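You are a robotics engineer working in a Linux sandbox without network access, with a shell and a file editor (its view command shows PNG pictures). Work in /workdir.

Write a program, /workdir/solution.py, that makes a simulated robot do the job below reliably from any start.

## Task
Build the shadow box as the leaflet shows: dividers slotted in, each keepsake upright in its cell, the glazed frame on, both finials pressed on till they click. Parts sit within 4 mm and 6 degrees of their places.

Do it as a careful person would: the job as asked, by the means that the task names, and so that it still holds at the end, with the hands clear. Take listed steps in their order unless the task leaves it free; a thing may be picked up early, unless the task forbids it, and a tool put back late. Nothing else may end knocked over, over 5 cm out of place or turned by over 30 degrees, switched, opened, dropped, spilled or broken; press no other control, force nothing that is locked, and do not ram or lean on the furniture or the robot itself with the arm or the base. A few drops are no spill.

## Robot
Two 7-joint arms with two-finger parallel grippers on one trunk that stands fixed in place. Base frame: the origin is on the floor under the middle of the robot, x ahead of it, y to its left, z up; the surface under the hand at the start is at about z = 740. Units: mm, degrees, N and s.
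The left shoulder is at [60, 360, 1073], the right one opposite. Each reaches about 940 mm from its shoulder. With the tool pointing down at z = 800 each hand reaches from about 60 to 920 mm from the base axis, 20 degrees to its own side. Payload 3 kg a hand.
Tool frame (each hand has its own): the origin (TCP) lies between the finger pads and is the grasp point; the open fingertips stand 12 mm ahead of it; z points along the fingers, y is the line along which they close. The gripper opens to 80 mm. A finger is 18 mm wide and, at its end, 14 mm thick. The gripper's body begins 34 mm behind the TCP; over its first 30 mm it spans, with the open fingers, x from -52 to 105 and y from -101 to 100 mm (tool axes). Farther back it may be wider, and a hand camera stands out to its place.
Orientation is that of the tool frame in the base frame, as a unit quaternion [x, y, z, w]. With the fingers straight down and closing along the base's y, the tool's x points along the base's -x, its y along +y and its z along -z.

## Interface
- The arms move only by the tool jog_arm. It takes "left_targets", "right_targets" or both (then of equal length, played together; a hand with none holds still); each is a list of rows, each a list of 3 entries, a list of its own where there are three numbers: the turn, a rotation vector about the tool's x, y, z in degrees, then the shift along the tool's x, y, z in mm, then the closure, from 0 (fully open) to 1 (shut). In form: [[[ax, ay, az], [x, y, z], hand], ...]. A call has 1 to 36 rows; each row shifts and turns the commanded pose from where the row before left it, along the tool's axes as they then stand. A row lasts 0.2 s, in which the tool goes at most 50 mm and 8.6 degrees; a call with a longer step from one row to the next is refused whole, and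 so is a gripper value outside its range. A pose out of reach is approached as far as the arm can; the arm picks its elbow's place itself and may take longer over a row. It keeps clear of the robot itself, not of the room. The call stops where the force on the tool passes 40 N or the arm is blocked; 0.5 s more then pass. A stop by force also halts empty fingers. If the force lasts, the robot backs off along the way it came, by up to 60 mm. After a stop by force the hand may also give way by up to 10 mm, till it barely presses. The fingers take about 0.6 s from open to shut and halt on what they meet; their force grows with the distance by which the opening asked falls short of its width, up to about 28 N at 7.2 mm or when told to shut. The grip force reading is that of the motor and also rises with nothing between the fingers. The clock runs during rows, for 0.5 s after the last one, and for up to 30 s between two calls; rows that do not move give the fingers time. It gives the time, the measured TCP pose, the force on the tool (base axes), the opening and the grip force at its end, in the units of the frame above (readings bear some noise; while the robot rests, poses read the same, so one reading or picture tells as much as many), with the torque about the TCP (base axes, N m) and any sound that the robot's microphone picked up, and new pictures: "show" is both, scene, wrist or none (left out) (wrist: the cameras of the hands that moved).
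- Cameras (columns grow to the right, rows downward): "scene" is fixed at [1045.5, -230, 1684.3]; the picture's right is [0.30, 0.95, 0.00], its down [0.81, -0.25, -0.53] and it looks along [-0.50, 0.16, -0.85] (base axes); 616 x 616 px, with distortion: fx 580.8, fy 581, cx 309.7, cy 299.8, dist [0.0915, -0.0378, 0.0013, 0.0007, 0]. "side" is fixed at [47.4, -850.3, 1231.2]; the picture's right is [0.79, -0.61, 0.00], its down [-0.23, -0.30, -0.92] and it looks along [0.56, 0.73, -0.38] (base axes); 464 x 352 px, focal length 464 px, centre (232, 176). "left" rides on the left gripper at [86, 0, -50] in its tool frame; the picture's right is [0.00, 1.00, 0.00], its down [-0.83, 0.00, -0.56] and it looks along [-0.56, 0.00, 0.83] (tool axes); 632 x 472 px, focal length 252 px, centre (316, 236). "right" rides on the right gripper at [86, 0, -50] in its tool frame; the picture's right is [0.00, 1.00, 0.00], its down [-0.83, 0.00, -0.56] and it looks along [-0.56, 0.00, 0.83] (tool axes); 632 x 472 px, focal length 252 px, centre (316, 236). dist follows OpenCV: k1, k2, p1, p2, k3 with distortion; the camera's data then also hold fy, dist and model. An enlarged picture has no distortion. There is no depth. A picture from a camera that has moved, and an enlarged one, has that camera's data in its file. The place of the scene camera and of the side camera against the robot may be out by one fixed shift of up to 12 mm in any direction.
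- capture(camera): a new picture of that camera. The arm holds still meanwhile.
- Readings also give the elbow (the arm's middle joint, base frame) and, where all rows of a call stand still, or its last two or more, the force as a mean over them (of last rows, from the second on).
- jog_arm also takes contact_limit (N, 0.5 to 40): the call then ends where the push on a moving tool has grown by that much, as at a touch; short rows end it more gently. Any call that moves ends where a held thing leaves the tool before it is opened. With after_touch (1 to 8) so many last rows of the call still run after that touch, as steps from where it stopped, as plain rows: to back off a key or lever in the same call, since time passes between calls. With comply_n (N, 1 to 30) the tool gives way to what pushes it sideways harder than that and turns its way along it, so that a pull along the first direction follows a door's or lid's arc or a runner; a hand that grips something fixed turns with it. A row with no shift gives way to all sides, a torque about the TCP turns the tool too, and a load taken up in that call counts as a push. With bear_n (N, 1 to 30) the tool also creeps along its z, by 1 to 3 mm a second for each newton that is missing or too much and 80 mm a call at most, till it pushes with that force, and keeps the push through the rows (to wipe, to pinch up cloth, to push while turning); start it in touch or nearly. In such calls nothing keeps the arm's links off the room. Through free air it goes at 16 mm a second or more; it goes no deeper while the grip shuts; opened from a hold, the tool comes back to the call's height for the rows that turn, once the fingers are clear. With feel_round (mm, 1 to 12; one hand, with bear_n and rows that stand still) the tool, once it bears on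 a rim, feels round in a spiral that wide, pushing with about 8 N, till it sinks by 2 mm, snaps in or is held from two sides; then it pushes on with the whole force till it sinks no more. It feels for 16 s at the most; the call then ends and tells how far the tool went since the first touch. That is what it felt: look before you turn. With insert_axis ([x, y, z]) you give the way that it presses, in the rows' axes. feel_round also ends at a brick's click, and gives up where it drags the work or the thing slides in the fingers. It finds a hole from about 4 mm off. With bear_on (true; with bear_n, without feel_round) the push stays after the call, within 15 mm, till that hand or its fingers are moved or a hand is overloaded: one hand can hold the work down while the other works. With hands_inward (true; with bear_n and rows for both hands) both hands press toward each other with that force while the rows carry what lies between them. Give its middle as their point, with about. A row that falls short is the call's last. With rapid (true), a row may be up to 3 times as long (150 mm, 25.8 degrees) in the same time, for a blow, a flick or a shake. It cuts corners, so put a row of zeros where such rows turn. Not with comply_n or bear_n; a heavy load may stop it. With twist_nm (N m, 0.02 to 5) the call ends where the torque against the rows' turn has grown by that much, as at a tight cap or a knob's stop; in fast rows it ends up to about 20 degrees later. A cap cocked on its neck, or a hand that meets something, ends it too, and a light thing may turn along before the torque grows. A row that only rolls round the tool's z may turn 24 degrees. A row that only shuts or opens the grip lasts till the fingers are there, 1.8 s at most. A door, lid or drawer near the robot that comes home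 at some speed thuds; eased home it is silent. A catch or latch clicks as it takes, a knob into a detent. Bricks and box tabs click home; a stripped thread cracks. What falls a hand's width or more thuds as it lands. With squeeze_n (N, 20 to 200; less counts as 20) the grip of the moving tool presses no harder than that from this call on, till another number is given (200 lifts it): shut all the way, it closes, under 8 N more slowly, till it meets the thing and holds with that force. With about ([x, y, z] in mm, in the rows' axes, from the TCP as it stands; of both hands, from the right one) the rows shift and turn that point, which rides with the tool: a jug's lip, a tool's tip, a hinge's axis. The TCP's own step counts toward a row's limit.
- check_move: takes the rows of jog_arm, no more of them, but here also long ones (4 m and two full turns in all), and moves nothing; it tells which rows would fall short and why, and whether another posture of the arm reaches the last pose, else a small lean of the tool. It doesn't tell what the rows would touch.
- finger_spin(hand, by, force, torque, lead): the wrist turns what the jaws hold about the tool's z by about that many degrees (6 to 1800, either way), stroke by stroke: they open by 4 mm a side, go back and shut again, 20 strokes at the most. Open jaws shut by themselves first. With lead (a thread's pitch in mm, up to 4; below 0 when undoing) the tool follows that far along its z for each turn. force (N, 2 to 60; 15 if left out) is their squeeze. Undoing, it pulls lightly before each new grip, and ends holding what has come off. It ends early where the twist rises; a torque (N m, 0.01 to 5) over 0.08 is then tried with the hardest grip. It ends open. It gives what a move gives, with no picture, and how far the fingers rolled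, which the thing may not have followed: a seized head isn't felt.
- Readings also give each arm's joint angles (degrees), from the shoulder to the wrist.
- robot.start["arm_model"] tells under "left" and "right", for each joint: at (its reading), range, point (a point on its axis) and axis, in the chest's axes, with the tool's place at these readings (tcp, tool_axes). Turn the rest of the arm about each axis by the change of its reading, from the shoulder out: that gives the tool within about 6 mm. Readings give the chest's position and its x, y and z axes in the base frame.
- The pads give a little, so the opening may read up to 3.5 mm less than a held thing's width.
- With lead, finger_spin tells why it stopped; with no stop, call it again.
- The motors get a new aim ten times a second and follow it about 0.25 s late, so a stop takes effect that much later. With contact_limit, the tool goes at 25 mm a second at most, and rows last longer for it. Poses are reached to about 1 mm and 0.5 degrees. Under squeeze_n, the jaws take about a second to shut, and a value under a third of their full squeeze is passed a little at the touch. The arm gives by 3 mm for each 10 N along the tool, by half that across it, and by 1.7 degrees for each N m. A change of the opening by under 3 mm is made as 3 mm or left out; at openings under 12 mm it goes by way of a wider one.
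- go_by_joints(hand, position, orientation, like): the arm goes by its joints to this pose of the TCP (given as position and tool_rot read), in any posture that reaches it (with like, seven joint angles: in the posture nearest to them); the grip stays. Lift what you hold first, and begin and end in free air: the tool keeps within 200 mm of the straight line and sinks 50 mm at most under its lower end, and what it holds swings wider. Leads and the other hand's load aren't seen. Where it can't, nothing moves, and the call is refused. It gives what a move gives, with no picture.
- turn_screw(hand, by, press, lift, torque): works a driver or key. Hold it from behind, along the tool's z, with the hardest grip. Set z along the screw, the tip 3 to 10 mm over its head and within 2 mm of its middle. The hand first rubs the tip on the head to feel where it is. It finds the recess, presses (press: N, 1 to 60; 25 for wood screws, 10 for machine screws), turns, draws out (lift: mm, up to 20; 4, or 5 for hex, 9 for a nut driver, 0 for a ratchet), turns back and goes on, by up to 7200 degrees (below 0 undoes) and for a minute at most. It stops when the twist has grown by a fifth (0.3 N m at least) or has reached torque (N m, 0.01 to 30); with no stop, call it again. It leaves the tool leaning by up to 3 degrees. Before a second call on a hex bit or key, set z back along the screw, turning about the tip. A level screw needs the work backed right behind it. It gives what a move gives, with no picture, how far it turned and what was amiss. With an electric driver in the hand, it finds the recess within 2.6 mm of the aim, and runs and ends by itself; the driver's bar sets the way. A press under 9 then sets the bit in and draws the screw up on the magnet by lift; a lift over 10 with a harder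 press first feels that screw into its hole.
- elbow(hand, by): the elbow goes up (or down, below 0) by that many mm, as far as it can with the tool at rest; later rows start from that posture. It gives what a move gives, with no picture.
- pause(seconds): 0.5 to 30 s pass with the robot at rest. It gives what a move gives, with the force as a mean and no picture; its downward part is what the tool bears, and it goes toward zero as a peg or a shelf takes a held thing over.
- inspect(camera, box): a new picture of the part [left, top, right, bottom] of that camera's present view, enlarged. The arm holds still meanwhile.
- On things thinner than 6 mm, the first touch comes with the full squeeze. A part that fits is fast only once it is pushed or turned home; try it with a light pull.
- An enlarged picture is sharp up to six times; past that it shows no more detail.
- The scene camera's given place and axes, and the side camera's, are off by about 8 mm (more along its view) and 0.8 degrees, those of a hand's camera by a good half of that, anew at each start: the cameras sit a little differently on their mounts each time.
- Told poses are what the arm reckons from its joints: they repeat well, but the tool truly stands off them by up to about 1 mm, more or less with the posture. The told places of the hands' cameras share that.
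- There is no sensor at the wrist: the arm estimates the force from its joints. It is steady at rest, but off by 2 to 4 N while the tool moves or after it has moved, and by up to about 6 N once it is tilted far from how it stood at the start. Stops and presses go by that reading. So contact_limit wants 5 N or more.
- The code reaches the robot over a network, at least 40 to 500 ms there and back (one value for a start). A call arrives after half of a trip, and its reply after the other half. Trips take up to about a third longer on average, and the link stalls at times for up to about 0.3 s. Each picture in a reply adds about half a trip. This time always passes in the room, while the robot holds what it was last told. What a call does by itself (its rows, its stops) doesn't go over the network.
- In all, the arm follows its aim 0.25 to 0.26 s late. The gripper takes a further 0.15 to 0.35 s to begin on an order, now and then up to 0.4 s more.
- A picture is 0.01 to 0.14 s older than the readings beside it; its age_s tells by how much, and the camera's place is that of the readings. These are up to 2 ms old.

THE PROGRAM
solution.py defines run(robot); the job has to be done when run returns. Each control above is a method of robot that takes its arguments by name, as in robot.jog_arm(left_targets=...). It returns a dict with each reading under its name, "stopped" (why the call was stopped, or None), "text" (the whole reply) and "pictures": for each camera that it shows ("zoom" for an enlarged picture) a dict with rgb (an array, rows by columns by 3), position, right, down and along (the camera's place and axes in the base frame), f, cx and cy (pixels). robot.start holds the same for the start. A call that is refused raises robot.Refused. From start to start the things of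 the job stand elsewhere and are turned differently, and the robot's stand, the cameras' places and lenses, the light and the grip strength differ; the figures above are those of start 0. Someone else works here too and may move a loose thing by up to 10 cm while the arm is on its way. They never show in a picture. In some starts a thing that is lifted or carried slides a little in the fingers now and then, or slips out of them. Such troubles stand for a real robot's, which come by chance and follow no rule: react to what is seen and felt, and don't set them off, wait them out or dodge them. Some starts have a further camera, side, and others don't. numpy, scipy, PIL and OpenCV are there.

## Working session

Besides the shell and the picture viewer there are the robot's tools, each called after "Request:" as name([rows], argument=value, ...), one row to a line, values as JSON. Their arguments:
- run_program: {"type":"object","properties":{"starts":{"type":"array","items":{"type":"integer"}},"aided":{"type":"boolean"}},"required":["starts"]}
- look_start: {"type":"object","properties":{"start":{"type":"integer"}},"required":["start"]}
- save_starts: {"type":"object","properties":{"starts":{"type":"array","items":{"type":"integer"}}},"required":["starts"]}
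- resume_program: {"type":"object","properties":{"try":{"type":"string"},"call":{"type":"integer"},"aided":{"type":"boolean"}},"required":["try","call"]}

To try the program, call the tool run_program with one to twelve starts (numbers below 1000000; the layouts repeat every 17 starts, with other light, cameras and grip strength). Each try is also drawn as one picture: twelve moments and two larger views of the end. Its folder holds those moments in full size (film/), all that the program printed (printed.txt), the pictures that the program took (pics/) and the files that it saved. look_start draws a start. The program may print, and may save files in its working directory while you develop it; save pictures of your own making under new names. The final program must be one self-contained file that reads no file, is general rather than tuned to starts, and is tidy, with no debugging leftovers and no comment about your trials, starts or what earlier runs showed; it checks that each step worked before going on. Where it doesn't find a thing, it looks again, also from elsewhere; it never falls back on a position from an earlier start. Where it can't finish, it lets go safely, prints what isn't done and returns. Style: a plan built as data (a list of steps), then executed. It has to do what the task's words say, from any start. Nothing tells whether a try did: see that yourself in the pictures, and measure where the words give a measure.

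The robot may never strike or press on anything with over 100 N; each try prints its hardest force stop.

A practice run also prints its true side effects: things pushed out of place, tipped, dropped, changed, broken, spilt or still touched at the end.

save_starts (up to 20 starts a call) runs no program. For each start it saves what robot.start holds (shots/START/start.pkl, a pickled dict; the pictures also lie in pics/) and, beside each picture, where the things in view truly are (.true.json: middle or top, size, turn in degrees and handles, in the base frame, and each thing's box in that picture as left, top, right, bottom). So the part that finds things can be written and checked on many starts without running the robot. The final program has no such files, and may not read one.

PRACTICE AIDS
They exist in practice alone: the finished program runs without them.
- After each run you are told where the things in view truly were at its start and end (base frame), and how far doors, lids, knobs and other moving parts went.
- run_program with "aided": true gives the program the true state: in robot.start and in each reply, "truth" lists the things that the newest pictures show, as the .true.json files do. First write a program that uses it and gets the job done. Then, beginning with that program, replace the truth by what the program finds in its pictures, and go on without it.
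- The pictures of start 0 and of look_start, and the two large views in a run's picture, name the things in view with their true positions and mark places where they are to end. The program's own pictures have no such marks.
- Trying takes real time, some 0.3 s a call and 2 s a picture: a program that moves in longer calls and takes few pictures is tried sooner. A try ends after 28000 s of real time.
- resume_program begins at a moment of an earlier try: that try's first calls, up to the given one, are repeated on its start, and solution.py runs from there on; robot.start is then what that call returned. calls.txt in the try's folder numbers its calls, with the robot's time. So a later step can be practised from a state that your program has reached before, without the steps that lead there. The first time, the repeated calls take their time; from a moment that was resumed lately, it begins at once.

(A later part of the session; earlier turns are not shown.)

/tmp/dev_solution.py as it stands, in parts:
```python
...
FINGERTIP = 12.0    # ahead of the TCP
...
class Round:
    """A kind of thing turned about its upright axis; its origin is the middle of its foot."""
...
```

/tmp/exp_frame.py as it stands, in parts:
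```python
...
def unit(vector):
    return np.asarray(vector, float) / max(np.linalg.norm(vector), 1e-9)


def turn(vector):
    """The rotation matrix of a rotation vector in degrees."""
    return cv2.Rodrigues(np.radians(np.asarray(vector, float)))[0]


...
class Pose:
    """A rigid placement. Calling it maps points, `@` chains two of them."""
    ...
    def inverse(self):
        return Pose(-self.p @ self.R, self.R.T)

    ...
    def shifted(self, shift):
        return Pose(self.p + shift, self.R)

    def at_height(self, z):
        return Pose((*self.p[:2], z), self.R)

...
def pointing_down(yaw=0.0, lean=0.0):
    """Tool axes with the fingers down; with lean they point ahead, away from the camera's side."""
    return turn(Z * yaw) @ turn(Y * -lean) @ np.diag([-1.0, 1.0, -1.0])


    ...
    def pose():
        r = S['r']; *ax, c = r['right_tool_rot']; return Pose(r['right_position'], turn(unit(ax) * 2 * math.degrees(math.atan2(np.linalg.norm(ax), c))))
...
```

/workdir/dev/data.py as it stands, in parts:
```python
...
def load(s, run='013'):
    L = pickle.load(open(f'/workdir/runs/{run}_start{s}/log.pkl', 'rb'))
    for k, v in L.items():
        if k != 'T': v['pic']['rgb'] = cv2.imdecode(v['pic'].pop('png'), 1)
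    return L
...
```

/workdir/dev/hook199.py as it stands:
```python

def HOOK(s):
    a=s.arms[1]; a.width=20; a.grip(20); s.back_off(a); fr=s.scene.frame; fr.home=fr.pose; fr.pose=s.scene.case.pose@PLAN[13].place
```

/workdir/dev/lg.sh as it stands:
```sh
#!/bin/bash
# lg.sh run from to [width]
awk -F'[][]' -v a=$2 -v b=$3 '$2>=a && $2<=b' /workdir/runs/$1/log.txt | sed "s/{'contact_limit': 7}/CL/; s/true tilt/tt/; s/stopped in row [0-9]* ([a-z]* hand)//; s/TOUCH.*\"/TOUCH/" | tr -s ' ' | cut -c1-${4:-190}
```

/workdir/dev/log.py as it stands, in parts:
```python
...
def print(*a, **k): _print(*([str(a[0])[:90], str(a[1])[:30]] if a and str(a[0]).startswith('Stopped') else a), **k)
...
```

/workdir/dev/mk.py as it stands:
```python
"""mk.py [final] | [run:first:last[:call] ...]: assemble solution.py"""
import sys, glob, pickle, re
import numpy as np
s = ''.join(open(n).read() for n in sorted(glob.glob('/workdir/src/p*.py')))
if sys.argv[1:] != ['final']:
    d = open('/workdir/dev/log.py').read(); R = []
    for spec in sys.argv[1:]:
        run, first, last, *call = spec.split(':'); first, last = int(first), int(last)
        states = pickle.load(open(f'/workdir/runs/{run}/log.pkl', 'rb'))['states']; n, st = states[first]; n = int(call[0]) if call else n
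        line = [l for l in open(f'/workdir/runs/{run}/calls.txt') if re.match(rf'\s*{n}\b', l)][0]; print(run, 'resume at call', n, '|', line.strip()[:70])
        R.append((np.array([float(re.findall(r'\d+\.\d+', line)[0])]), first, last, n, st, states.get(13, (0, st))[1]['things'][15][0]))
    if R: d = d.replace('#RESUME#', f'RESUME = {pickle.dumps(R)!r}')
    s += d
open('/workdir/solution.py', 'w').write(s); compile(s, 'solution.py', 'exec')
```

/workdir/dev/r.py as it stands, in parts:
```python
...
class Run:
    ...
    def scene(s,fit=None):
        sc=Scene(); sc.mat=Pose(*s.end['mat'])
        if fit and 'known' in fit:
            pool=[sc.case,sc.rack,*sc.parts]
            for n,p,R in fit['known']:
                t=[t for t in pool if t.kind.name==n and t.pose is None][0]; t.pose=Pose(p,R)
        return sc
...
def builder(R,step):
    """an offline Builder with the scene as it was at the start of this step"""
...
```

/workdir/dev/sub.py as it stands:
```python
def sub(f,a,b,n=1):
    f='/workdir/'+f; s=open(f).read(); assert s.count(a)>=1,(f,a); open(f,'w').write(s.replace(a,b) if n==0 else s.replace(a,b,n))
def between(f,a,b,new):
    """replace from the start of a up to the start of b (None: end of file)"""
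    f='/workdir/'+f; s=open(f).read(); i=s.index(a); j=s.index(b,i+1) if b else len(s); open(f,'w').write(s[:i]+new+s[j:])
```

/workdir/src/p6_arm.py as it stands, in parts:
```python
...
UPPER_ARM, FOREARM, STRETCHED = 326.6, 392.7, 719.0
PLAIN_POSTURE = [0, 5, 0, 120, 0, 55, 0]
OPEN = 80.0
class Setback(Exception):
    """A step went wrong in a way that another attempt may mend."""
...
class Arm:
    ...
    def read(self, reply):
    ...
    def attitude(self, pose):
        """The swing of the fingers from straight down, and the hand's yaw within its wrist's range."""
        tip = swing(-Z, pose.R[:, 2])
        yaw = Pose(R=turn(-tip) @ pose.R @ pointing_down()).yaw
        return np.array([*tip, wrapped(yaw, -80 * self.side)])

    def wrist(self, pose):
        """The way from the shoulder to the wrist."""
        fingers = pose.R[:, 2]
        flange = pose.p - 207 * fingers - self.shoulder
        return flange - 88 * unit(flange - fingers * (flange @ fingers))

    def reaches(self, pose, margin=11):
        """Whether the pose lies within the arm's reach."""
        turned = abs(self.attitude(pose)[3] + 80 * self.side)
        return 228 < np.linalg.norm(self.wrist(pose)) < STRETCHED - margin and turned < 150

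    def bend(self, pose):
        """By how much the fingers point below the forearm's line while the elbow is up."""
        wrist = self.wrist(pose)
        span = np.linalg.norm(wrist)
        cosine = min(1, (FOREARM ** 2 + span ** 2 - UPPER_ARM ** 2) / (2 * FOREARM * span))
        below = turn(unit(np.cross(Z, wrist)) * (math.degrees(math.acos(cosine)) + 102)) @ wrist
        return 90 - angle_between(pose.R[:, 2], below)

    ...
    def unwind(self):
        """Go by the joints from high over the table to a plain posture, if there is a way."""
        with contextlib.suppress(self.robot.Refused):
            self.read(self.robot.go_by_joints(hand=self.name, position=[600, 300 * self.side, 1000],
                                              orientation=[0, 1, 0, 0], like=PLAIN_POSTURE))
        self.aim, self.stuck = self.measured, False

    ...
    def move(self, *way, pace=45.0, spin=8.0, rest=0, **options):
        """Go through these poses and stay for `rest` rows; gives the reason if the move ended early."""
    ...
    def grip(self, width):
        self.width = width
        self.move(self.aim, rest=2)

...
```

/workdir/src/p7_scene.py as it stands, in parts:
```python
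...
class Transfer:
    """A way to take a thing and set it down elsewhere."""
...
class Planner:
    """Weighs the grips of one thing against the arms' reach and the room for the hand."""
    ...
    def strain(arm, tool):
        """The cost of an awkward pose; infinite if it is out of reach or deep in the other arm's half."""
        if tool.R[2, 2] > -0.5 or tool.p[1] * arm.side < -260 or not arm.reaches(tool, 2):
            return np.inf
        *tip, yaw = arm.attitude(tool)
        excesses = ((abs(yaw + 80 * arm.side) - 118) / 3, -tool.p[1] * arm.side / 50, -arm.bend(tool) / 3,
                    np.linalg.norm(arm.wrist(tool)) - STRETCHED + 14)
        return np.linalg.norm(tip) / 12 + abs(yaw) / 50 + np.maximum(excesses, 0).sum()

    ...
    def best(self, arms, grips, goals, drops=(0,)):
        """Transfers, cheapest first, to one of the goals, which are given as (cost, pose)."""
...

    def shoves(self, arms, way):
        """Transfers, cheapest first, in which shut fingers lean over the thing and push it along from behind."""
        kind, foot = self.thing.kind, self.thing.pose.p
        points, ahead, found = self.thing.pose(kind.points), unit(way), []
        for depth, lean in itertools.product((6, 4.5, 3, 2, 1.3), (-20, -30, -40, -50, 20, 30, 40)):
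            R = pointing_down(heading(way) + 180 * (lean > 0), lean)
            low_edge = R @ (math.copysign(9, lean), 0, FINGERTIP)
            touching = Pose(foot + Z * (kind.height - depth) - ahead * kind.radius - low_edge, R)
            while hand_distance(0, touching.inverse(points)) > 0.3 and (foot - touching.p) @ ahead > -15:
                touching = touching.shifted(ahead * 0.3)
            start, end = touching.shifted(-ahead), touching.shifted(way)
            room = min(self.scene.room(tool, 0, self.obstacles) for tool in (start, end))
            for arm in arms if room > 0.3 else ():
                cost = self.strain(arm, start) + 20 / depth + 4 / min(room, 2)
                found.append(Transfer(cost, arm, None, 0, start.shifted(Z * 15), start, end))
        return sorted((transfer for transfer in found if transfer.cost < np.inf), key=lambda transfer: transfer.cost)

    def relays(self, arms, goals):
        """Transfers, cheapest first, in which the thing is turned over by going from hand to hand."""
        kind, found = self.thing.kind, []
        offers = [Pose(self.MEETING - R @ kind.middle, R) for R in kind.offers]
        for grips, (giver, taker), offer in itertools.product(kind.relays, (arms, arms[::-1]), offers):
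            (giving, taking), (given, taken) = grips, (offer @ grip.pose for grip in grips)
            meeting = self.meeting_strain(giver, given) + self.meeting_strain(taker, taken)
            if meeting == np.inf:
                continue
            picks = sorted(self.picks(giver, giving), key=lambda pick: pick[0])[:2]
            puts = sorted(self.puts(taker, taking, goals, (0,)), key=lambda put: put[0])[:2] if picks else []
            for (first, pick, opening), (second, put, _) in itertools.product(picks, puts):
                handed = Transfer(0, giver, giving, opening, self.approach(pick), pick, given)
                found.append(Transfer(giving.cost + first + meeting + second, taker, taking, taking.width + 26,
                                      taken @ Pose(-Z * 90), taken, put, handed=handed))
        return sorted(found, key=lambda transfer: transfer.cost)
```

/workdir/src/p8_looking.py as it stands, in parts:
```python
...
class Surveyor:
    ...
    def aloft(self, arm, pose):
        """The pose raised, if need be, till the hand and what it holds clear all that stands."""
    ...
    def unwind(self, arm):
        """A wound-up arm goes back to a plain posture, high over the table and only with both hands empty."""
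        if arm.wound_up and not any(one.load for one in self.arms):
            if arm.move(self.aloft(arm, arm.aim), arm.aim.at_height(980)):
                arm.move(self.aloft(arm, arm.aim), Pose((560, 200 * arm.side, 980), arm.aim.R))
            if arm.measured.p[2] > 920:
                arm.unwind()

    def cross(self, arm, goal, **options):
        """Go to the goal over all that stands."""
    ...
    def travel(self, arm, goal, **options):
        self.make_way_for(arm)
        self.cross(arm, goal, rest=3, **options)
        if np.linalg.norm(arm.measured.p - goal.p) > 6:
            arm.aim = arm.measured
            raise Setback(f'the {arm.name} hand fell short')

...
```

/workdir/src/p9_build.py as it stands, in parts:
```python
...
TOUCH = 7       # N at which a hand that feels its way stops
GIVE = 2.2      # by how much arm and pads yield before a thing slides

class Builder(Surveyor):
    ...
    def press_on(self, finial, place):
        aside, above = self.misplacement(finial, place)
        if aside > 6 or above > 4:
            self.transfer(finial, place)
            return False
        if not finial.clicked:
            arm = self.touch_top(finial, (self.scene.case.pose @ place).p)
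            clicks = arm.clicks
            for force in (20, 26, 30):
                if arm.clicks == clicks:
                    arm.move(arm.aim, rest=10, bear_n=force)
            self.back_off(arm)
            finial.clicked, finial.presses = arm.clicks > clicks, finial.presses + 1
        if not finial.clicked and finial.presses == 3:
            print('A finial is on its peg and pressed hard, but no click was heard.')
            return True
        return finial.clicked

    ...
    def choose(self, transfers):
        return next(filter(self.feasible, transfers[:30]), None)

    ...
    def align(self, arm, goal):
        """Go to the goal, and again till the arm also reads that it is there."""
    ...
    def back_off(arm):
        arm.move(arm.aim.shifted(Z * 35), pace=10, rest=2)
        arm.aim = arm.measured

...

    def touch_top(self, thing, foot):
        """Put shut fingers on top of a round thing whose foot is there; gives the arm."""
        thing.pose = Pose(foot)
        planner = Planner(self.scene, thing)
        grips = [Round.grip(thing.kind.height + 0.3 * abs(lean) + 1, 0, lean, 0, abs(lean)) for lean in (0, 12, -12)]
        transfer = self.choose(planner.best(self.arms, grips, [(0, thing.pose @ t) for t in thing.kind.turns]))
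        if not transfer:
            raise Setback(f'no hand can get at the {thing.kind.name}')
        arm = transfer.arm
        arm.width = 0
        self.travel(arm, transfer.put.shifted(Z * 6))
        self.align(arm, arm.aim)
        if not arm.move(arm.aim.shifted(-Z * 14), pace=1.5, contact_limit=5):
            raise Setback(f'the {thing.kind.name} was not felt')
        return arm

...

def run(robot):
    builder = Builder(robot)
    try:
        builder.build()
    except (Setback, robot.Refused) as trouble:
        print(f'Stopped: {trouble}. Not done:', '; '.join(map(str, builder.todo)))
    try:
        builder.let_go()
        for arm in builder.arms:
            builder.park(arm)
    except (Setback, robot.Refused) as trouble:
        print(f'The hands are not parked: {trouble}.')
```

```bash
cd /workdir && python - <<'E'
exec(open('dev/sub.py').read())
between('src/p7_scene.py', "    def shoves(self, arms, way):", "    def relays(self", '''    def presses(self, arms):
        """Transfers, cheapest first, that set the ends of shut fingers on top of the thing."""
        kind = self.thing.kind
        grips = [Round.grip(kind.height + 0.3 * abs(lean) + 1, 0, lean, 0, abs(lean)) for lean in (0, 12, -12)]
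        return self.best(arms, grips, [(0, self.thing.pose @ symmetry) for symmetry in kind.turns])

    def nudges(self, arms, way):
        """The same on its rear shoulder, leaning the way it is to go: so it neither tips nor stays behind."""
        points, ahead, found = self.thing.pose(self.thing.kind.points), unit(way), []
        for lean, yaw, inward in itertools.product((20, 14, 8), range(0, 360, 15), (0, 3, 5, 6.5)):
            tip = turn(np.cross(ahead, Z) * lean)
            depths = points @ tip @ -Z
            shoulder = points[depths < depths.min() + 0.2].mean(0)
            tool = Pose(shoulder + tip @ (ahead * inward + Z * FINGERTIP), tip @ pointing_down(yaw))
            room = min(self.scene.room(tool.shifted(shift), 0, self.obstacles) for shift in (0 * way, way))
            for arm in arms if room > 0.5 else ():
                cost = self.strain(arm, tool) + 100 / lean + inward / 2 + 6 / min(room, 2)
                found.append(Transfer(cost, arm, None, 0, tool, tool, tool))
        return sorted((transfer for transfer in found if transfer.cost < np.inf), key=lambda transfer: transfer.cost)

''')
between('src/p9_build.py', "    def touch_top(self, thing, foot):", "def run(robot):", '''    def touch(self, thing, transfers):
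        """Set shut fingers on the thing by one of these transfers; gives the arm."""
        transfer = self.choose(transfers)
        if not transfer:
            raise Setback(f'no hand can get at the {thing.kind.name}')
        arm = transfer.arm
        arm.width = 0
        self.travel(arm, transfer.put.shifted(Z * 6))
        self.align(arm, arm.aim)
        if not arm.move(arm.aim.shifted(-Z * 14), pace=1.5, contact_limit=5):
            raise Setback(f'the {thing.kind.name} was not felt')
        return arm

    def slide(self, thing, goal):
        """Take a keepsake along the floor of its cell by pressing on it."""
        way, planner = (goal - thing.pose.p) * (1, 1, 0), Planner(self.scene, thing)
        arm = self.touch(thing, planner.nudges(self.arms, way)[:15] + planner.presses(self.arms))
        arm.move(arm.aim, arm.aim, arm.aim.shifted(way + unit(way) * GIVE), pace=1, rest=2, bear_n=6)
        thing.pose = Pose(goal)
        self.back_off(arm)


''')
sub('src/p9_build.py', """            arm = self.touch_top(finial, (self.scene.case.pose @ place).p)
""", """            finial.pose = Pose((self.scene.case.pose @ place).p)
            arm = self.touch(finial, Planner(self.scene, finial).presses(self.arms))
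""")
E
cat > /tmp/s11.py <<'E'
exec(open('dev/r.py').read())
R=Run('049_start199')
for step in (5,6,8,9,10,11):
    S,_=builder(R,13); sc=S.scene; th=sc.parts[step]; g=th.pose; out=[]
    for d in ((0,4),(0,7),(2.5,10),(0,-13),(4,0),(7,0),(-10,0),(6,6),(-8,8)):
        th.pose=g.shifted((*d,0)); th.views=_.views; P=Planner(sc,th); t0=time.time(); way=-np.array((*d,0.))
        L=P.nudges(S.arms,way); dt=time.time()-t0
        out.append((f'{L[0].arm.name[0]}{180-L[0].pick.inverse.tilt:.0f}/{L[0].cost:.0f}' if L else '-'))
    print(th.kind.name,out,dt, L and L[0].pick.R[:,2])
E
python /tmp/s11.py
```

```text
watch face ['l14/16', 'l8/21', '-', '-', 'l8/21', '-', '-', 'l8/20', '-'] 0.5867257118225098 []
cotton reel ['l20/11', 'l20/13', 'l20/14', 'l14/19', 'l20/12', 'l20/13', '-', 'l20/11', 'l14/14'] 0.36935853958129883 [ 0.2 -0.2 -1. ]
rose ['r20/12', 'l14/13', 'l20/14', 'l20/15', 'l20/11', 'l20/12', 'l14/15', 'l14/11', 'l14/13'] 0.4541661739349365 [ 0.2 -0.2 -1. ]
toadstool ['l20/11', 'l20/11', 'l20/12', 'l20/12', 'l20/10', 'l20/10', 'l14/12', 'l20/10', 'r20/11'] 0.3958909511566162 [ 0.2 -0.2 -0.9]
nest ['r20/10', 'r20/10', 'r20/10', 'r20/12', 'r20/10', 'r20/10', 'r14/11', 'r20/10', 'r20/10'] 0.48961377143859863 [ 0.2 -0.2 -0.9]
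china knob ['l20/10', 'l20/11', 'l20/11', 'r20/13', 'l20/10', 'l20/11', 'r20/12', 'l20/10', 'r20/10'] 0.4180176258087158 [ 0.2 -0.2 -0.9]
```

```bash
cd /workdir && python dev/mk.py 049_start199:13:13:790 && cat dev/hook199.py >> solution.py
```

```text
049_start199 resume at call 790 | 790 1245.9 s jog_arm
```

Request:
resume_program(try="049_start199", call=790, aided=true)

```text
start 199: the program ran to its end; ended at 2061 s after 575 calls; force stops 1, the hardest at 40 N; side effects: none; picture: runs/059_start199/film.png
truly, at the start (base frame, mm): shadow box case middle [500.0, 0.0, 774.0], turned -90.0 degrees; long teal divider middle [494.0, 270.0, 766.0], turned -90.0 degrees; short yellow divider middle [562.0, 270.0, 766.0], turned -90.0 degrees; long teal divider middle [528.0, 270.0, 766.0], turned -90.0 degrees; short yellow divider middle [596.0, 270.0, 766.0], turned -90.0 degrees; red cotton reel middle [287.0, 45.0, 760.0], turned -84.0 degrees; white watch face middle [310.0, 122.0, 753.0], turned -96.0 degrees; tiny green ink bottle middle [507.0, 431.0, 756.0], turned 13.0 degrees; orange toadstool middle [373.0, 396.0, 761.0], turned 35.0 degrees; pink cast rose middle [308.0, -95.0, 757.0], turned -170.0 degrees; blue thimble middle [318.0, 263.0, 759.0], turned 176.0 degrees; gold cog middle [357.0, 314.0, 754.0], turned -165.0 degrees; purple china knob middle [411.0, 183.0, 759.0], turned -5.0 degrees; small brown nest middle [569.0, 403.0, 760.0], turned 20.0 degrees; glazed gold frame middle [510.0, -275.0, 754.0], turned -90.0 degrees; black finial middle [355.0, 0.0, 756.0], turned 108.0 degrees
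truly, at the end (base frame, mm): shadow box case middle [500.0, 0.0, 774.0], turned -90.0 degrees; long teal divider middle [461.0, 0.0, 767.0], turned -90.0 degrees; short yellow divider middle [490.0, -34.0, 767.0], turned 0.0 degrees; long teal divider middle [519.0, -1.0, 767.0], turned -90.0 degrees; short yellow divider middle [491.0, 32.0, 767.0], turned 0.0 degrees; red cotton reel middle [548.0, 65.0, 766.0], turned -59.0 degrees; white watch face middle [547.0, -1.0, 759.0], turned -98.0 degrees; tiny green ink bottle middle [548.0, -65.0, 766.0], turned 105.0 degrees; orange toadstool middle [490.0, 67.0, 767.0], turned -3.0 degrees; pink cast rose middle [491.0, -3.0, 763.0], turned 157.0 degrees; blue thimble middle [491.0, -66.0, 765.0], turned 139.0 degrees; gold cog middle [432.0, 65.0, 760.0], turned 157.0 degrees; purple china knob middle [432.0, -2.0, 765.0], turned -43.0 degrees; small brown nest middle [432.0, -66.0, 766.0], turned -74.0 degrees; glazed gold frame middle [490.0, 0.0, 788.0], turned -90.0 degrees; black finial middle [355.0, 0.0, 756.0], turned 108.0 degrees
848s cpu 75s n 1362 FINAL rose[ 0.5 -3.   0.2]t0; 875:redo glazed; 968:slide; 1000:slide; 1075:slide; 1109:slide; 1180:slide; 1205:slide; 1232:slide; 1258:slide; 1320:redo glazed
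```

```bash
cd /workdir && dev/lg.sh 059_start199 960 1362 170 | grep -v -E 'edges|align|elbow|check|round|misplacement|examined case|shift_of' | head -90
```

```text
[961] examined ink bottle [548.2 -63.5 754.3] yaw 0.0 tilt 0.0 ERR [0.2 0.5 0.8] tt 0 yaw 105.0
[961] STEP 5 stand in the watch face at (0, 58)
[968] examined watch face [549.4 8. 753.1] yaw 0.0 tilt 0.0 ERR [ 1.4 1. -0.4] tt 0 yaw -98.0
[968] SLIDE watch face [-1.7 -6.8 0.9]
[979] jog left {'contact_limit': 5} [552.7, 20.9, 778.0] F [0.1, 1.1, 0.8] w 0.0 [": TOUCH]
[980] jog left {'bear_n': 6} [551.2, 11.3, 778.7] F [1.1, 2.8, 4.0] w 0.0 []
[993] examined watch face [546.5 0.2 753.2] yaw 0.0 tilt 0.0 ERR [-0.5 0.2 -0.3] tt 0 yaw -98.0
[993] STEP 6 stand in the cotton reel at (-66, 58)
[1000] examined cotton reel [549.8 73.4 753.9] yaw 0.0 tilt 0.0 ERR [-0.2 0.4 0.4] tt 0 yaw -59.0
[1000] SLIDE cotton reel [-2.5 -6.2 0.1]
[1004] jog left {'contact_limit': 5} [555.0, 84.4, 792.4] F [-0.1, 1.5, 2.5] w 0.0 [": TOUCH]
[1005] jog left {'bear_n': 6} [552.1, 75.5, 792.2] F [0.2, 0.8, 5.6] w 0.0 []
[1018] examined cotton reel [547.8 66.3 754. ] yaw 0.0 tilt 0.0 ERR [-0.2 0.3 0.5] tt 0 yaw -59.0
[1018] STEP 7 stand in the thimble at (66, 0)
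[1025] examined thimble [490.5 -57. 753.9] yaw 0.0 tilt 0.0 ERR [ 0.5 -0. -0.1] tt 0 yaw -168.0
[1034] transfer right cost 22.4 open 22.8 drop 0 grip [ 0. 0. 22.] pick [490.5 -57. 775.9] [ 0. 0. 0. 90.] put [490.2 -65.4 776. ] [ 0. 0. -0. 36.4]
[1041] jog right CL [490.9, -57.2, 775.7] F [0.2, -2.2, -0.7] w 23.1 []
[1043] picked w 17.6 short [-0.2 0. -0.3]
[1051] jog right CL [491.0, -65.1, 775.5] F [0.4, -1.9, -0.4] w 17.6 [": TOUCH]
[1065] examined thimble [491.5 -64.3 754.2] yaw 0.0 tilt 0.0 ERR [0.5 0.7 0.2] tt 0 yaw 139.0
[1065] STEP 8 stand in the rose at (0, 0)
[1075] examined rose [490.3 10.6 754.8] yaw 0.0 tilt 0.0 ERR [0.3 0.6 0.6] tt 0 yaw 157.0
[1075] SLIDE rose [ 0.1 -9.6 -0.8]
[1085] jog left {'contact_limit': 5} [490.4, 22.1, 783.5] F [0.6, 1.6, 1.1] w 0.0 [": TOUCH]
[1086] jog left {'bear_n': 6} [491.1, 10.3, 783.3] F [0.1, 3.8, 4.5] w 0.0 []
[1102] examined rose [491.6 -1.7 754.3] yaw 177.4 tilt 9.1 ERR [-0.8 0.4 -0. ] tt 0 yaw 157.0
[1102] STEP 9 stand in the toadstool at (-66, 0)
[1109] examined toadstool [492.3 76.1 754.3] yaw 0.0 tilt 0.0 ERR [0.3 0.1 0.3] tt 0 yaw -3.0
[1109] SLIDE toadstool [-2.9 -9.7 -0.3]
[1112] jog left {'contact_limit': 5} [495.2, 85.9, 790.9] F [0.2, 0.4, 0.5] w 0.0 [": TOUCH]
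[1113] jog left {'bear_n': 6} [491.9, 73.6, 792.4] F [0.0, 3.5, 2.8] w 0.0 []
[1126] examined toadstool [490.4 67.5 754.5] yaw 0.0 tilt 0.0 ERR [0.4 0.5 0.5] tt 0 yaw -3.0
[1126] STEP 10 stand in the nest at (66, -58)
[1133] examined nest [432.3 -56.1 753.7] yaw 0.0 tilt 0.0 ERR [ 0.3 -0.1 -0.3] tt 0 yaw 16.0
[1142] transfer right cost 9.1 open 21.6 drop 0 grip [ 0. 0. 27.] pick [432.3 -56.1 780.7] [ 0. 0. 0. 90.] put [432.3 -66. 781. ] [ 0. 0. -0. 0.4]
[1149] jog right CL [432.6, -56.2, 781.8] F [1.0, -2.0, 1.1] w 21.8 []
[1151] picked w 15.0 short [0.1 0. 0.7]
[1159] jog right CL [432.4, -65.3, 780.5] F [0.8, -2.3, 0.5] w 15.0 []
[1173] examined nest [432.5 -64.8 753.8] yaw 0.0 tilt 0.0 ERR [ 0.5 0.2 -0.2] tt 0 yaw -74.0
[1173] STEP 11 stand in the china knob at (0, -58)
[1180] examined china knob [433.9 13.4 753.9] yaw 0.0 tilt 0.0 ERR [0.9 0.4 0.4] tt 0 yaw -43.0
[1180] SLIDE china knob [ -2.2 -12.6 0.1]
[1191] jog left {'contact_limit': 5} [436.3, 21.8, 789.4] F [0.2, 2.0, 0.2] w 0.0 [": TOUCH]
[1192] jog left {'bear_n': 6} [433.0, 7.5, 790.5] F [0.4, 5.2, 5.6] w 0.0 []
[1205] examined china knob [431.6 2.2 754. ] yaw 0.0 tilt 0.0 ERR [0.6 0.2 0.5] tt 0 yaw -43.0
[1205] SLIDE china knob [ 0.3 -2.6 -0. ]
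[1211] jog right {'contact_limit': 5} [431.0, 14.0, 788.6] F [0.9, -1.6, -0.3] w 0.0 [": TOUCH]
[1212] jog right {'bear_n': 6} [431.3, 10.3, 788.3] F [0.8, 1.0, 5.6] w 0.0 []
[1225] examined china knob [432. -1.2 753.9] yaw 0.0 tilt 0.0 ERR [-0. 0.8 0.4] tt 0 yaw -43.0
[1225] STEP 12 stand in the cog at (-66, -58)
[1232] examined cog [434.7 78.3 753.5] yaw 0.0 tilt 0.0 ERR [-0.3 0.3 -0.5] tt 0 yaw -167.0
[1232] SLIDE cog [ -2. -11.9 0.5]
[1244] jog left {'contact_limit': 5} [435.9, 82.4, 779.2] F [0.2, 1.3, 1.6] w 0.0 [": TOUCH]
[1245] jog left {'bear_n': 6} [435.3, 78.3, 779.8] F [0.4, 1.6, 0.4] w 9.9 [': the force on the tool passed its limit at 40 N (the readings are from after the stop); the 
[1258] examined cog [434. 75.7 753.1] yaw 0.0 tilt 0.0 ERR [ 0. -0.3 -0.9] tt 0 yaw -167.0
[1258] SLIDE cog [ -2.7 -10.5 0.9]
[1265] jog left {'contact_limit': 5} [436.1, 82.4, 778.4] F [0.2, 0.4, -0.5] w 0.0 [": TOUCH]
[1266] jog left {'bear_n': 6} [433.2, 70.0, 779.6] F [0.0, 1.7, 5.9] w 0.0 []
[1279] examined cog [433.1 67.7 753.5] yaw 0.0 tilt 0.0 ERR [ 0.1 0.7 -0.5] tt 0 yaw -167.0
[1286] transfer left cost 10.6 open 21.8 drop 0 grip [-1.3 0. 18.6] pick [432.1 66.9 772.1] [ 4.7 -6.5 0. 36. ] put [430.1 65.5 772.6] [ 0.1 -8. 0. 0.4]
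[1293] jog left CL [431.9, 66.7, 772.0] F [1.0, 1.7, 0.9] w 22.0 []
[1295] picked w 14.3 short [-0.3 0. -0.1]
[1301] jog left CL [429.9, 65.3, 771.8] F [1.0, 1.2, 0.1] w 14.3 [": TOUCH]
[1315] examined cog [431.7 65.5 753.2] yaw 0.0 tilt 0.0 ERR [-0.3 0.5 -0.8] tt 0 yaw 157.0
[1320] STEP 13 lay on the glazed frame at (0, 0)
[1327] examined glazed frame [ 509.2 -270.7 748. ] yaw 89.9 tilt 0.0 ERR [ 0.2 0.3 -0.2] tt 0 yaw -90.0
[1333] transfer right cost 6.2 open 30.6 drop 0 grip [ 0. 91. 16.8] pick [ 418.2 -270.5 764.8] [-0. 0. 0. 89.9] put [399. -0.7 798.8] [ 0. 0. -0. 90.5]
[1338] jog right CL [418.3, -270.3, 764.9] F [1.4, -2.9, -0.4] w 30.1 []
[1340] picked w 15.6 short [0.2 0. 0.1]
[1345] jog right CL [398.2, 1.5, 799.0] F [0.2, -2.4, -1.1] w 15.6 []
[1352] examined glazed frame [490.1 0.9 782. ] yaw 89.7 tilt 0.0 ERR [ 0.1 0.9 -0.2] tt 0 yaw -90.0
[1357] examined glazed frame [489.7 0.8 782. ] yaw -90.3 tilt 0.0 ERR [-0.3 0.8 -0.2] tt 0 yaw -90.0
[1362] FINAL long divider [-0.5 -1. -0.5] 0
[1362] FINAL long divider [-0.5 0. -0.5] 0
[1362] FINAL short divider [-0.5 -1. -0.5] 0
[1362] FINAL short divider [ 0.5 -1. -0.5] 0
[1362] FINAL ink bottle [-0.5 1. -0.5] 0
[1362] FINAL watch face [-1.5 -1. -0.5] 0
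[1362] FINAL cotton reel [-0.5 -1. -0.5] 0
[1362] FINAL thimble [0.5 0. 0. ] 0
[1362] FINAL rose [ 0.5 -3. 0.2] 0
[1362] FINAL toadstool [-0.5 1. 0. ] 0
[1362] FINAL nest [-0.5 0. 0. ] 0
[1362] FINAL china knob [-0.5 -2. -0.5] 0
[1362] FINAL cog [-0.5 -1. 0. ] 0
[1362] FINAL glazed frame [-0.5 0. 0.2] 0
[1362] FINAL finial [-135.5 103. -47. ] 0
[1362] FINAL finial [-135.5 -103. -47. ] 0
```

```bash
cd /workdir && sed -i 's/^GIVE = 2.2 /GIVE = 1.8 /' src/p9_build.py && dev/lg.sh 049_start193 0 5000 200 | grep -n -E 'STEP|SETBACK|reach|UNWIND' | tail -30
```

```text
109:[190] STEP 3 slot in the short divider at (-33, 0)
139:[233] STEP 4 stand in the ink bottle at (66, 58)
153:[263] jog right {} [408.4, 138.6, 898.1] F [0.5, 0.2, -0.4] w 79.6 ['right hand out of reach, approached as far as the arm can: row 3 (row 3: the arm would meet the other arm; short by 33.0 mm and 0.0
154:[263] SETBACK the right hand fell short
155:[266] check right hand would fall short: row 2, 3, 4 (row 2: the arm would meet the other arm; short by 83.0 mm and 40.0 degrees; another posture of the arm reaches the las
156:[267] check right hand would fall short: row 2, 3 (row 2: the arm would meet the other arm; short by 128.0 mm and 41.0 degrees; another posture of the arm reaches the last 
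157:[268] check right hand would fall short: row 2, 3, 4, 5 (row 2: the arm would meet the other arm; short by 76.0 mm and 41.0 degrees; another posture of the arm reaches the 
158:[269] jog right {} [408.5, 138.6, 897.8] F [0.5, 0.0, -0.7] w 79.6 ['right hand out of reach, approached as far as the arm can: row 2 (row 2: the arm would meet the other arm; short by 26.0 mm and 0.0
159:[269] SETBACK the right hand fell short
160:[272] jog right {} [408.5, 138.6, 897.8] F [0.5, 0.0, -0.6] w 79.6 ['right hand out of reach, approached as far as the arm can: row 2 (row 2: the arm would meet the other arm; short by 26.0 mm and 0.0
161:[272] SETBACK the right hand fell short
162:[275] jog right {} [408.5, 138.6, 897.8] F [0.5, 0.0, -0.6] w 79.6 ['right hand out of reach, approached as far as the arm can: row 2 (row 2: the arm would meet the other arm; short by 26.0 mm and 0.0
163:[275] SETBACK the right hand fell short
164:[278] jog right {} [408.5, 138.6, 897.8] F [0.5, 0.0, -0.7] w 79.6 ['right hand out of reach, approached as far as the arm can: row 2 (row 2: the arm would meet the other arm; short by 26.0 mm and 0.0
165:[278] SETBACK the right hand fell short
166:[281] jog right {} [408.5, 138.6, 897.8] F [0.4, 0.1, -0.6] w 79.6 ['right hand out of reach, approached as far as the arm can: row 2 (row 2: the arm would meet the other arm; short by 26.0 mm and 0.0
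167:[281] SETBACK the right hand fell short
168:[284] jog right {} [408.5, 138.6, 897.8] F [0.4, 0.0, -0.7] w 79.6 ['right hand out of reach, approached as far as the arm can: row 2 (row 2: the arm would meet the other arm; short by 26.0 mm and 0.0
169:[284] SETBACK the right hand fell short
170:[287] jog right {} [408.5, 138.6, 897.8] F [0.6, -0.1, -0.6] w 79.6 ['right hand out of reach, approached as far as the arm can: row 2 (row 2: the arm would meet the other arm; short by 26.0 mm and 0.
171:[287] SETBACK the right hand fell short
172:[290] jog right {} [408.5, 138.6, 897.8] F [0.4, 0.0, -0.5] w 79.6 ['right hand out of reach, approached as far as the arm can: row 2 (row 2: the arm would meet the other arm; short by 26.0 mm and 0.0
173:[290] SETBACK the right hand fell short
174:[293] jog right {} [408.5, 138.6, 897.8] F [0.5, -0.1, -0.6] w 79.6 ['right hand out of reach, approached as far as the arm can: row 2 (row 2: the arm would meet the other arm; short by 26.0 mm and 0.
175:[293] SETBACK the right hand fell short
176:[296] jog right {} [408.5, 138.6, 897.8] F [0.6, 0.0, -0.7] w 79.6 ['right hand out of reach, approached as far as the arm can: row 2 (row 2: the arm would meet the other arm; short by 26.0 mm and 0.0
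177:[296] SETBACK the right hand fell short
178:[298] SETBACK the right hand fell short
179:[301] jog right {} [408.5, 138.6, 897.8] F [0.5, 0.1, -0.6] w 79.6 ['right hand out of reach, approached as far as the arm can: row 2 (row 2: the arm would meet the other arm; short by 26.0 mm and 0.0
180:[301] SETBACK the right hand fell short
```

```bash
cd /workdir && python dev/mk.py 049_start193:4:5
```

```text
049_start193 resume at call 233 | 233 492.4 s inspect
```

Request:
resume_program(try="049_start193", call=263, aided=true)

```text
start 193: the program ran to its end; ended at 656 s after 67 calls; force stops 0; side effects: none; picture: runs/060_start193/film.png
truly, at the start (base frame, mm): shadow box case middle [500.0, -50.0, 774.0], turned -90.0 degrees; long teal divider middle [494.0, 220.0, 766.0], turned -90.0 degrees; short yellow divider middle [562.0, 220.0, 766.0], turned -90.0 degrees; long teal divider middle [528.0, 220.0, 766.0], turned -90.0 degrees; short yellow divider middle [596.0, 220.0, 766.0], turned -90.0 degrees; red cotton reel middle [315.0, -377.0, 760.0], turned 155.0 degrees; white watch face middle [455.0, 380.0, 750.0], turned -46.0 degrees; tiny green ink bottle middle [254.0, 222.0, 752.0], turned -26.0 degrees; orange toadstool middle [348.0, 338.0, 761.0], turned 159.0 degrees; pink cast rose middle [277.0, -116.0, 753.0], turned 162.0 degrees; blue thimble middle [577.0, 89.0, 759.0], turned 42.0 degrees; gold cog middle [318.0, -38.0, 754.0], turned 88.0 degrees; purple china knob middle [310.0, 124.0, 759.0], turned -148.0 degrees; small brown nest middle [367.0, 222.0, 760.0], turned -79.0 degrees; glazed gold frame middle [510.0, -325.0, 754.0], turned -90.0 degrees; black finial middle [368.0, -141.0, 756.0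], turned -93.0 degrees
truly, at the end (base frame, mm): shadow box case middle [498.0, -50.0, 774.0], turned -90.0 degrees; long teal divider middle [459.0, -50.0, 767.0], turned -90.0 degrees; short yellow divider middle [489.0, -84.0, 767.0], turned 0.0 degrees; long teal divider middle [517.0, -50.0, 767.0], turned -90.0 degrees; short yellow divider middle [488.0, -17.0, 767.0], turned 0.0 degrees; red cotton reel middle [315.0, -377.0, 760.0], turned 155.0 degrees; white watch face middle [455.0, 380.0, 750.0], turned -46.0 degrees; tiny green ink bottle middle [410.0, 143.0, 760.0], turned -100.0 degrees; orange toadstool middle [348.0, 338.0, 761.0], turned 159.0 degrees; pink cast rose middle [277.0, -116.0, 753.0], turned 162.0 degrees; blue thimble middle [577.0, 89.0, 759.0], turned 42.0 degrees; gold cog middle [318.0, -38.0, 754.0], turned 88.0 degrees; purple china knob middle [310.0, 124.0, 759.0], turned -148.0 degrees; small brown nest middle [367.0, 222.0, 760.0], turned -79.0 degrees; glazed gold frame middle [510.0, -325.0, 754.0], turned -90.0 degrees; black finial middle [368.0, -141.0, 756.0], turned -93.0 degrees
Stopped: the right hand fell short. Not done: stand in the ink bottle at (66
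The hands are not parked: the right hand fell short.
46s cpu 1s n 297 FINAL ; 234:right hand fell short; 239:right hand fell short; 244:right hand fell short; 249:right hand fell short; 254:right hand fell short; 259:right hand fell short; 264:right hand fell short; 269:right hand fell short; 274:right hand fell short; 279:right hand fell short; 284:right hand fell short; 289:right hand fell short
```

```bash
cd /workdir && dev/lg.sh 060_start193 233 245 420; dev/lg.sh 049_start193 233 264 260; python - <<'E'
import pickle
L=pickle.load(open('/workdir/runs/049_start193/log.pkl','rb'))
print(L.keys())
for k in L:
    if k not in('views','fits','states','end'):
        for j in L[k]:
            if 236<=j[0]<=264: print(j[0],j[1],'L',j[2][0],j[2][2],'R',j[3][0],j[3][2],j[3][3])
E
```

```text
[233] STEP 4 stand in the ink bottle at (66, 58)
[234] jog right {} [408.3, 138.4, 897.7] F [0.6, -0.1, -0.6] w 79.6 ['right hand out of reach, approached as far as the arm can: row 2 (row 2: the arm would meet the other arm; short by 26.0 mm and 0.0 degrees)']
[234] SETBACK the right hand fell short
[237] jog right {} [408.3, 138.4, 897.7] F [0.4, 0.0, -0.5] w 79.6 ['right hand out of reach, approached as far as the arm can: row 2 (row 2: the arm would meet the other arm; short by 41.0 mm and 0.0 degrees)']
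[238] jog right {} [408.3, 138.4, 897.7] F [0.5, 0.1, -0.6] w 79.6 ['right hand out of reach, approached as far as the arm can: row 2 (row 2: the arm would meet the other arm; short by 42.0 mm and 0.0 degrees)']
[239] jog right {} [408.3, 138.4, 897.7] F [0.5, 0.0, -0.7] w 79.6 ['right hand out of reach, approached as far as the arm can: row 2 (row 2: the arm would meet the other arm; short by 26.0 mm and 0.0 degrees)']
[239] SETBACK the right hand fell short
[242] jog right {} [408.3, 138.4, 897.7] F [0.4, 0.0, -0.6] w 79.6 ['right hand out of reach, approached as far as the arm can: row 2 (row 2: the arm would meet the other arm; short by 41.0 mm and 0.0 degrees)']
[243] jog right {} [408.3, 138.4, 897.7] F [0.5, 0.0, -0.6] w 79.6 ['right hand out of reach, approached as far as the arm can: row 2 (row 2: the arm would meet the other arm; short by 42.0 mm and 0.0 degrees)']
[244] jog right {} [408.3, 138.4, 897.7] F [0.6, 0.0, -0.5] w 79.6 ['right hand out of reach, approached as far as the arm can: row 2 (row 2: the arm would meet the other arm; short by 26.0 mm and 0.0 degrees)']
[244] SETBACK the right hand fell short
[233] edges short divider [231, 233] shift [-1. -0. -0.] 0.15 tilt 0.0 q 0.52 
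[233] edges short divider [231, 233] shift [-1. -0. -0.] 0.15 tilt 0.0 q 0.52 
[233] edges short divider [231, 233] shift [-1.5 0.2 -1.1] 0.47 tilt 1.4 q 0.59 
[233] edges short divider [231, 233] shift [-0.5 0.2 -1.1] 0.33 tilt 1.5 q 0.59 
[233] examined short divider [488.8 -17.7 754. ] yaw -179.6 tilt 0.0 
[233] misplacement [0.5 0. ]
[233] STEP 4 stand in the ink bottle at (66, 58)
[241] round ink bottle [237, 239, 241] shift [-0.5 -0.9 -1.2] tilt 118 like [2.6 2.7 2.6] 
[241] round ink bottle [237, 239, 241] shift [-0.5 -0.9 -1.2] tilt 118 like [2.6 2.7 2.6] 
[241] examined ink bottle [265.5 222.3 757.1] yaw 3.6 tilt 117.7 
[241] misplacement [447.7 15.2]
[241] misplacement [447.7 15.2]
[241] ASIDE ink bottle
[244] transfer right cost 60.6 open 41 drop 0 grip [6. 0. 7.4] pick [256.2 221.7 759. ] [ 2. -31.6 0. 3.6] put [408.1 138.3 766.1] [-43.7 14.2 0. 72. ]
[248] align [ 0.4 -0.2 0.1] [-0.21, 0.12, 0.0, -0.05] aim [0. 0. 0.]
[249] shift_of ink bottle [ 0.2 -0.7]
[250] jog right CL [256.3, 221.7, 759.4] F [-1.1, 0.4, 0.8] w 40.9 []
[252] picked w 25.1 short [ 0.2 0. -0.3]
[258] align [ 0.4 0.3 -0.6] [-0.45, 0.07, 0.0, 0.12] aim [0. 0. 0.]
[259] jog right CL [408.6, 139.2, 764.8] F [1.4, 0.9, 1.3] w 25.1 []
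[263] jog right {} [408.4, 138.6, 898.1] F [0.5, 0.2, -0.4] w 79.6 ['right hand out of reach, approached as far as the arm can: row 3 (row 3: the arm would meet the other arm; short by 33.0 mm and 0.0 degrees)']
[263] SETBACK the right hand fell short
dict_keys(['views', 'joints', 'fits', 'states', 'end'])
236 jog_arm L [291.4, 272.2, 860.8] [79.1, 372.1, 1398.9] R [589.3, -410.7, 951.4] [177.0, -368.0, 1378.1] [-1.0, 6.5, -4.5, 129.6, 0.5, 43.8, -5.7]
238 jog_arm L [290.2, 223.3, 872.8] [57.1, 393.8, 1397.9] R [589.3, -410.4, 951.5] [177.0, -368.0, 1378.1] [-1.0, 6.5, -4.4, 129.6, 0.5, 43.8, -5.7]
240 jog_arm L [265.8, 140.7, 845.6] [88.0, 334.8, 1397.0] R [589.2, -410.2, 951.5] [177.0, -368.0, 1378.1] [-1.0, 6.5, -4.4, 129.6, 0.5, 43.8, -5.6]
242 jog_arm L [482.4, 320.9, 915.1] [114.9, 367.8, 1394.9] R [589.3, -410.3, 951.5] [177.0, -368.0, 1378.1] [-1.0, 6.5, -4.4, 129.6, 0.5, 43.8, -5.7]
243 jog_arm L [590.4, 411.0, 949.3] [181.9, 352.0, 1376.0] R [589.3, -410.4, 951.5] [177.0, -368.0, 1378.1] [-1.0, 6.5, -4.4, 129.6, 0.5, 43.8, -5.7]
245 jog_arm L [590.5, 410.7, 949.1] [181.0, 352.0, 1376.1] R [242.0, 221.2, 782.1] [79.0, -102.9, 1273.9] [90.5, 37.8, -14.8, 114.3, -48.3, 29.6, 118.5]
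246 jog_arm L [590.5, 410.5, 949.1] [180.9, 351.2, 1376.0] R [241.7, 220.4, 783.2] [78.2, -104.1, 1275.1] [90.9, 37.5, -15.2, 114.8, -48.9, 29.1, 119.3]
247 jog_arm L [590.6, 410.5, 949.2] [180.9, 351.2, 1376.0] R [241.4, 220.9, 781.9] [71.9, -102.0, 1273.0] [92.8, 38.1, -17.1, 114.7, -46.2, 28.5, 117.4]
248 jog_arm L [590.5, 410.5, 949.2] [180.9, 351.2, 1376.0] R [242.0, 220.6, 782.8] [67.2, -102.2, 1273.0] [94.5, 38.2, -18.8, 115.0, -44.5, 27.9, 116.3]
250 jog_arm L [590.5, 410.5, 949.2] [180.9, 351.2, 1376.0] R [256.3, 221.7, 759.4] [25.2, -83.0, 1242.2] [106.2, 46.1, -31.8, 114.7, -26.3, 20.3, 104.9]
251 jog_arm L [590.5, 410.5, 949.2] [180.9, 351.2, 1376.0] R [256.4, 221.6, 759.3] [25.2, -83.0, 1242.2] [106.2, 46.1, -31.8, 114.7, -26.4, 20.2, 104.9]
252 jog_arm L [590.5, 410.6, 949.1] [180.9, 351.2, 1376.0] R [256.6, 221.9, 779.2] [17.9, -90.0, 1253.0] [108.5, 44.0, -34.0, 116.1, -23.5, 21.1, 101.9]
253 jog_arm L [590.5, 410.5, 949.1] [180.9, 351.2, 1376.0] R [408.5, 138.0, 828.6] [215.9, -85.9, 1156.9] [61.6, 60.6, -5.1, 59.9, -6.4, 104.3, -13.8]
254 jog_arm L [590.5, 410.5, 949.2] [180.9, 351.2, 1376.0] R [408.4, 138.0, 828.7] [215.9, -85.9, 1156.9] [61.6, 60.6, -5.1, 59.9, -6.4, 104.3, -13.8]
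255 jog_arm L [590.6, 410.5, 949.1] [180.9, 351.2, 1376.0] R [408.0, 138.2, 797.6] [218.9, -82.0, 1139.1] [61.4, 63.8, -4.7, 58.6, -6.3, 102.3, -13.3]
256 jog_arm L [590.5, 410.5, 949.2] [180.9, 351.2, 1376.0] R [408.4, 139.3, 796.8] [219.1, -81.9, 1136.0] [61.4, 64.2, -4.7, 58.0, -6.3, 102.6, -13.4]
257 jog_arm L [590.5, 410.5, 949.2] [180.9, 351.2, 1376.0] R [408.0, 138.1, 797.4] [220.0, -83.1, 1138.0] [61.3, 63.9, -4.7, 58.4, -6.1, 102.5, -13.0]
258 jog_arm L [590.6, 410.5, 949.1] [180.9, 351.2, 1376.0] R [408.6, 138.9, 796.4] [220.1, -81.9, 1132.1] [61.3, 64.9, -4.7, 56.8, -6.4, 103.5, -13.5]
259 jog_arm L [590.5, 410.5, 949.2] [180.9, 351.2, 1376.0] R [408.6, 139.2, 764.8] [222.9, -78.9, 1109.0] [61.1, 69.0, -4.5, 54.1, -6.3, 102.2, -13.1]
260 jog_arm L [590.6, 410.5, 949.2] [180.9, 351.2, 1376.0] R [408.6, 139.3, 764.9] [222.9, -78.9, 1109.0] [61.1, 69.0, -4.5, 54.1, -6.3, 102.2, -13.1]
261 jog_arm L [590.5, 410.5, 949.2] [180.9, 351.2, 1376.0] R [408.7, 138.8, 799.8] [220.0, -82.0, 1135.1] [61.2, 64.5, -4.4, 57.2, -6.7, 103.6, -13.4]
263 jog_arm L [590.6, 410.6, 949.0] [180.9, 351.2, 1376.0] R [408.4, 138.6, 898.1] [213.0, -94.8, 1187.1] [61.3, 55.0, -4.2, 59.5, -7.6, 110.5, -14.5]
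264 jog_arm L [590.5, 410.6, 949.2] [180.9, 352.1, 1375.9] R [408.5, 138.6, 897.8] [213.0, -93.9, 1186.0] [61.3, 55.2, -4.2, 59.3, -7.6, 110.6, -14.5]
```

```bash
cd /workdir && python - <<'E'
exec(open('dev/sub.py').read())
sub('src/p7_scene.py', """        if tool.R[2, 2] > -0.5 or tool.p[1] * arm.side < -260 or not arm.reaches(tool, 2):
            return np.inf
        *tip, yaw = arm.attitude(tool)
        excesses = ((abs(yaw + 80 * arm.side) - 118) / 3, -tool.p[1] * arm.side / 50, -arm.bend(tool) / 3,
""", """        across = max(-arm.side * tool([0 * Z, -FLANGE * Z])[:, 1])
        if tool.R[2, 2] > -0.5 or across > 260 or not arm.reaches(tool, 2):
            return np.inf
        *tip, yaw = arm.attitude(tool)
        excesses = ((abs(yaw + 80 * arm.side) - 118) / 3, across / 50, -arm.bend(tool) / 3,
""")
sub('src/p6_arm.py', "PLAIN_POSTURE =", "FLANGE = 207.0      # behind the TCP\nPLAIN_POSTURE =")
sub('src/p6_arm.py', "pose.p - 207 * fingers", "pose.p - FLANGE * fingers")
sub('src/p8_looking.py', """            if arm.move(self.aloft(arm, arm.aim), arm.aim.at_height(980)):
                arm.move(self.aloft(arm, arm.aim), Pose((560, 200 * arm.side, 980), arm.aim.R))
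            if arm.measured.p[2] > 920:
                arm.unwind()
""", """            here = self.aloft(arm, arm.aim)
            inward = Pose((here.p[0], 150 * arm.side, here.p[2]), here.R)
            for retreat in (here, inward, Pose((520, *inward.p[1:]), here.R)):
                if not arm.move(self.aloft(arm, arm.aim), retreat, retreat.at_height(980)):
                    break
            if arm.measured.p[2] > 920:
                arm.unwind()
""")
E
python dev/mk.py 049_start193:4:5:263
```

```text
049_start193 resume at call 263 | 263 579.8 s jog_arm
```

Request:
resume_program(try="049_start193", call=263, aided=true)

```text
start 193: the program ran to its end; ended at 801 s after 131 calls; force stops 0; side effects: none; picture: runs/061_start193/film.png
truly, at the start (base frame, mm): shadow box case middle [500.0, -50.0, 774.0], turned -90.0 degrees; long teal divider middle [494.0, 220.0, 766.0], turned -90.0 degrees; short yellow divider middle [562.0, 220.0, 766.0], turned -90.0 degrees; long teal divider middle [528.0, 220.0, 766.0], turned -90.0 degrees; short yellow divider middle [596.0, 220.0, 766.0], turned -90.0 degrees; red cotton reel middle [315.0, -377.0, 760.0], turned 155.0 degrees; white watch face middle [455.0, 380.0, 750.0], turned -46.0 degrees; tiny green ink bottle middle [254.0, 222.0, 752.0], turned -26.0 degrees; orange toadstool middle [348.0, 338.0, 761.0], turned 159.0 degrees; pink cast rose middle [277.0, -116.0, 753.0], turned 162.0 degrees; blue thimble middle [577.0, 89.0, 759.0], turned 42.0 degrees; gold cog middle [318.0, -38.0, 754.0], turned 88.0 degrees; purple china knob middle [310.0, 124.0, 759.0], turned -148.0 degrees; small brown nest middle [367.0, 222.0, 760.0], turned -79.0 degrees; glazed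 gold frame middle [510.0, -325.0, 754.0], turned -90.0 degrees; black finial middle [368.0, -141.0, 756.0], turned -93.0 degrees
truly, at the end (base frame, mm): shadow box case middle [498.0, -50.0, 774.0], turned -90.0 degrees; long teal divider middle [459.0, -50.0, 767.0], turned -90.0 degrees; short yellow divider middle [489.0, -84.0, 767.0], turned 0.0 degrees; long teal divider middle [517.0, -50.0, 767.0], turned -90.0 degrees; short yellow divider middle [488.0, -17.0, 767.0], turned 0.0 degrees; red cotton reel middle [315.0, -377.0, 760.0], turned 155.0 degrees; white watch face middle [545.0, -51.0, 759.0], turned 43.0 degrees; tiny green ink bottle middle [546.0, -117.0, 766.0], turned -100.0 degrees; orange toadstool middle [348.0, 338.0, 761.0], turned 159.0 degrees; pink cast rose middle [277.0, -116.0, 753.0], turned 162.0 degrees; blue thimble middle [577.0, 89.0, 759.0], turned 42.0 degrees; gold cog middle [318.0, -38.0, 754.0], turned 88.0 degrees; purple china knob middle [310.0, 124.0, 759.0], turned -148.0 degrees; small brown nest middle [367.0, 222.0, 760.0], turned -79.0 degrees; glazed gold frame middle [510.0, -325.0, 754.0], turned -90.0 degrees; black finial middle [368.0, -141.0, 756.0], turned -93.0 degrees
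182s cpu 18s n 391 FINAL ; 264:right hand fell short; U
```

```bash
cd /workdir && python dev/mk.py
```

```text
(no output)
```

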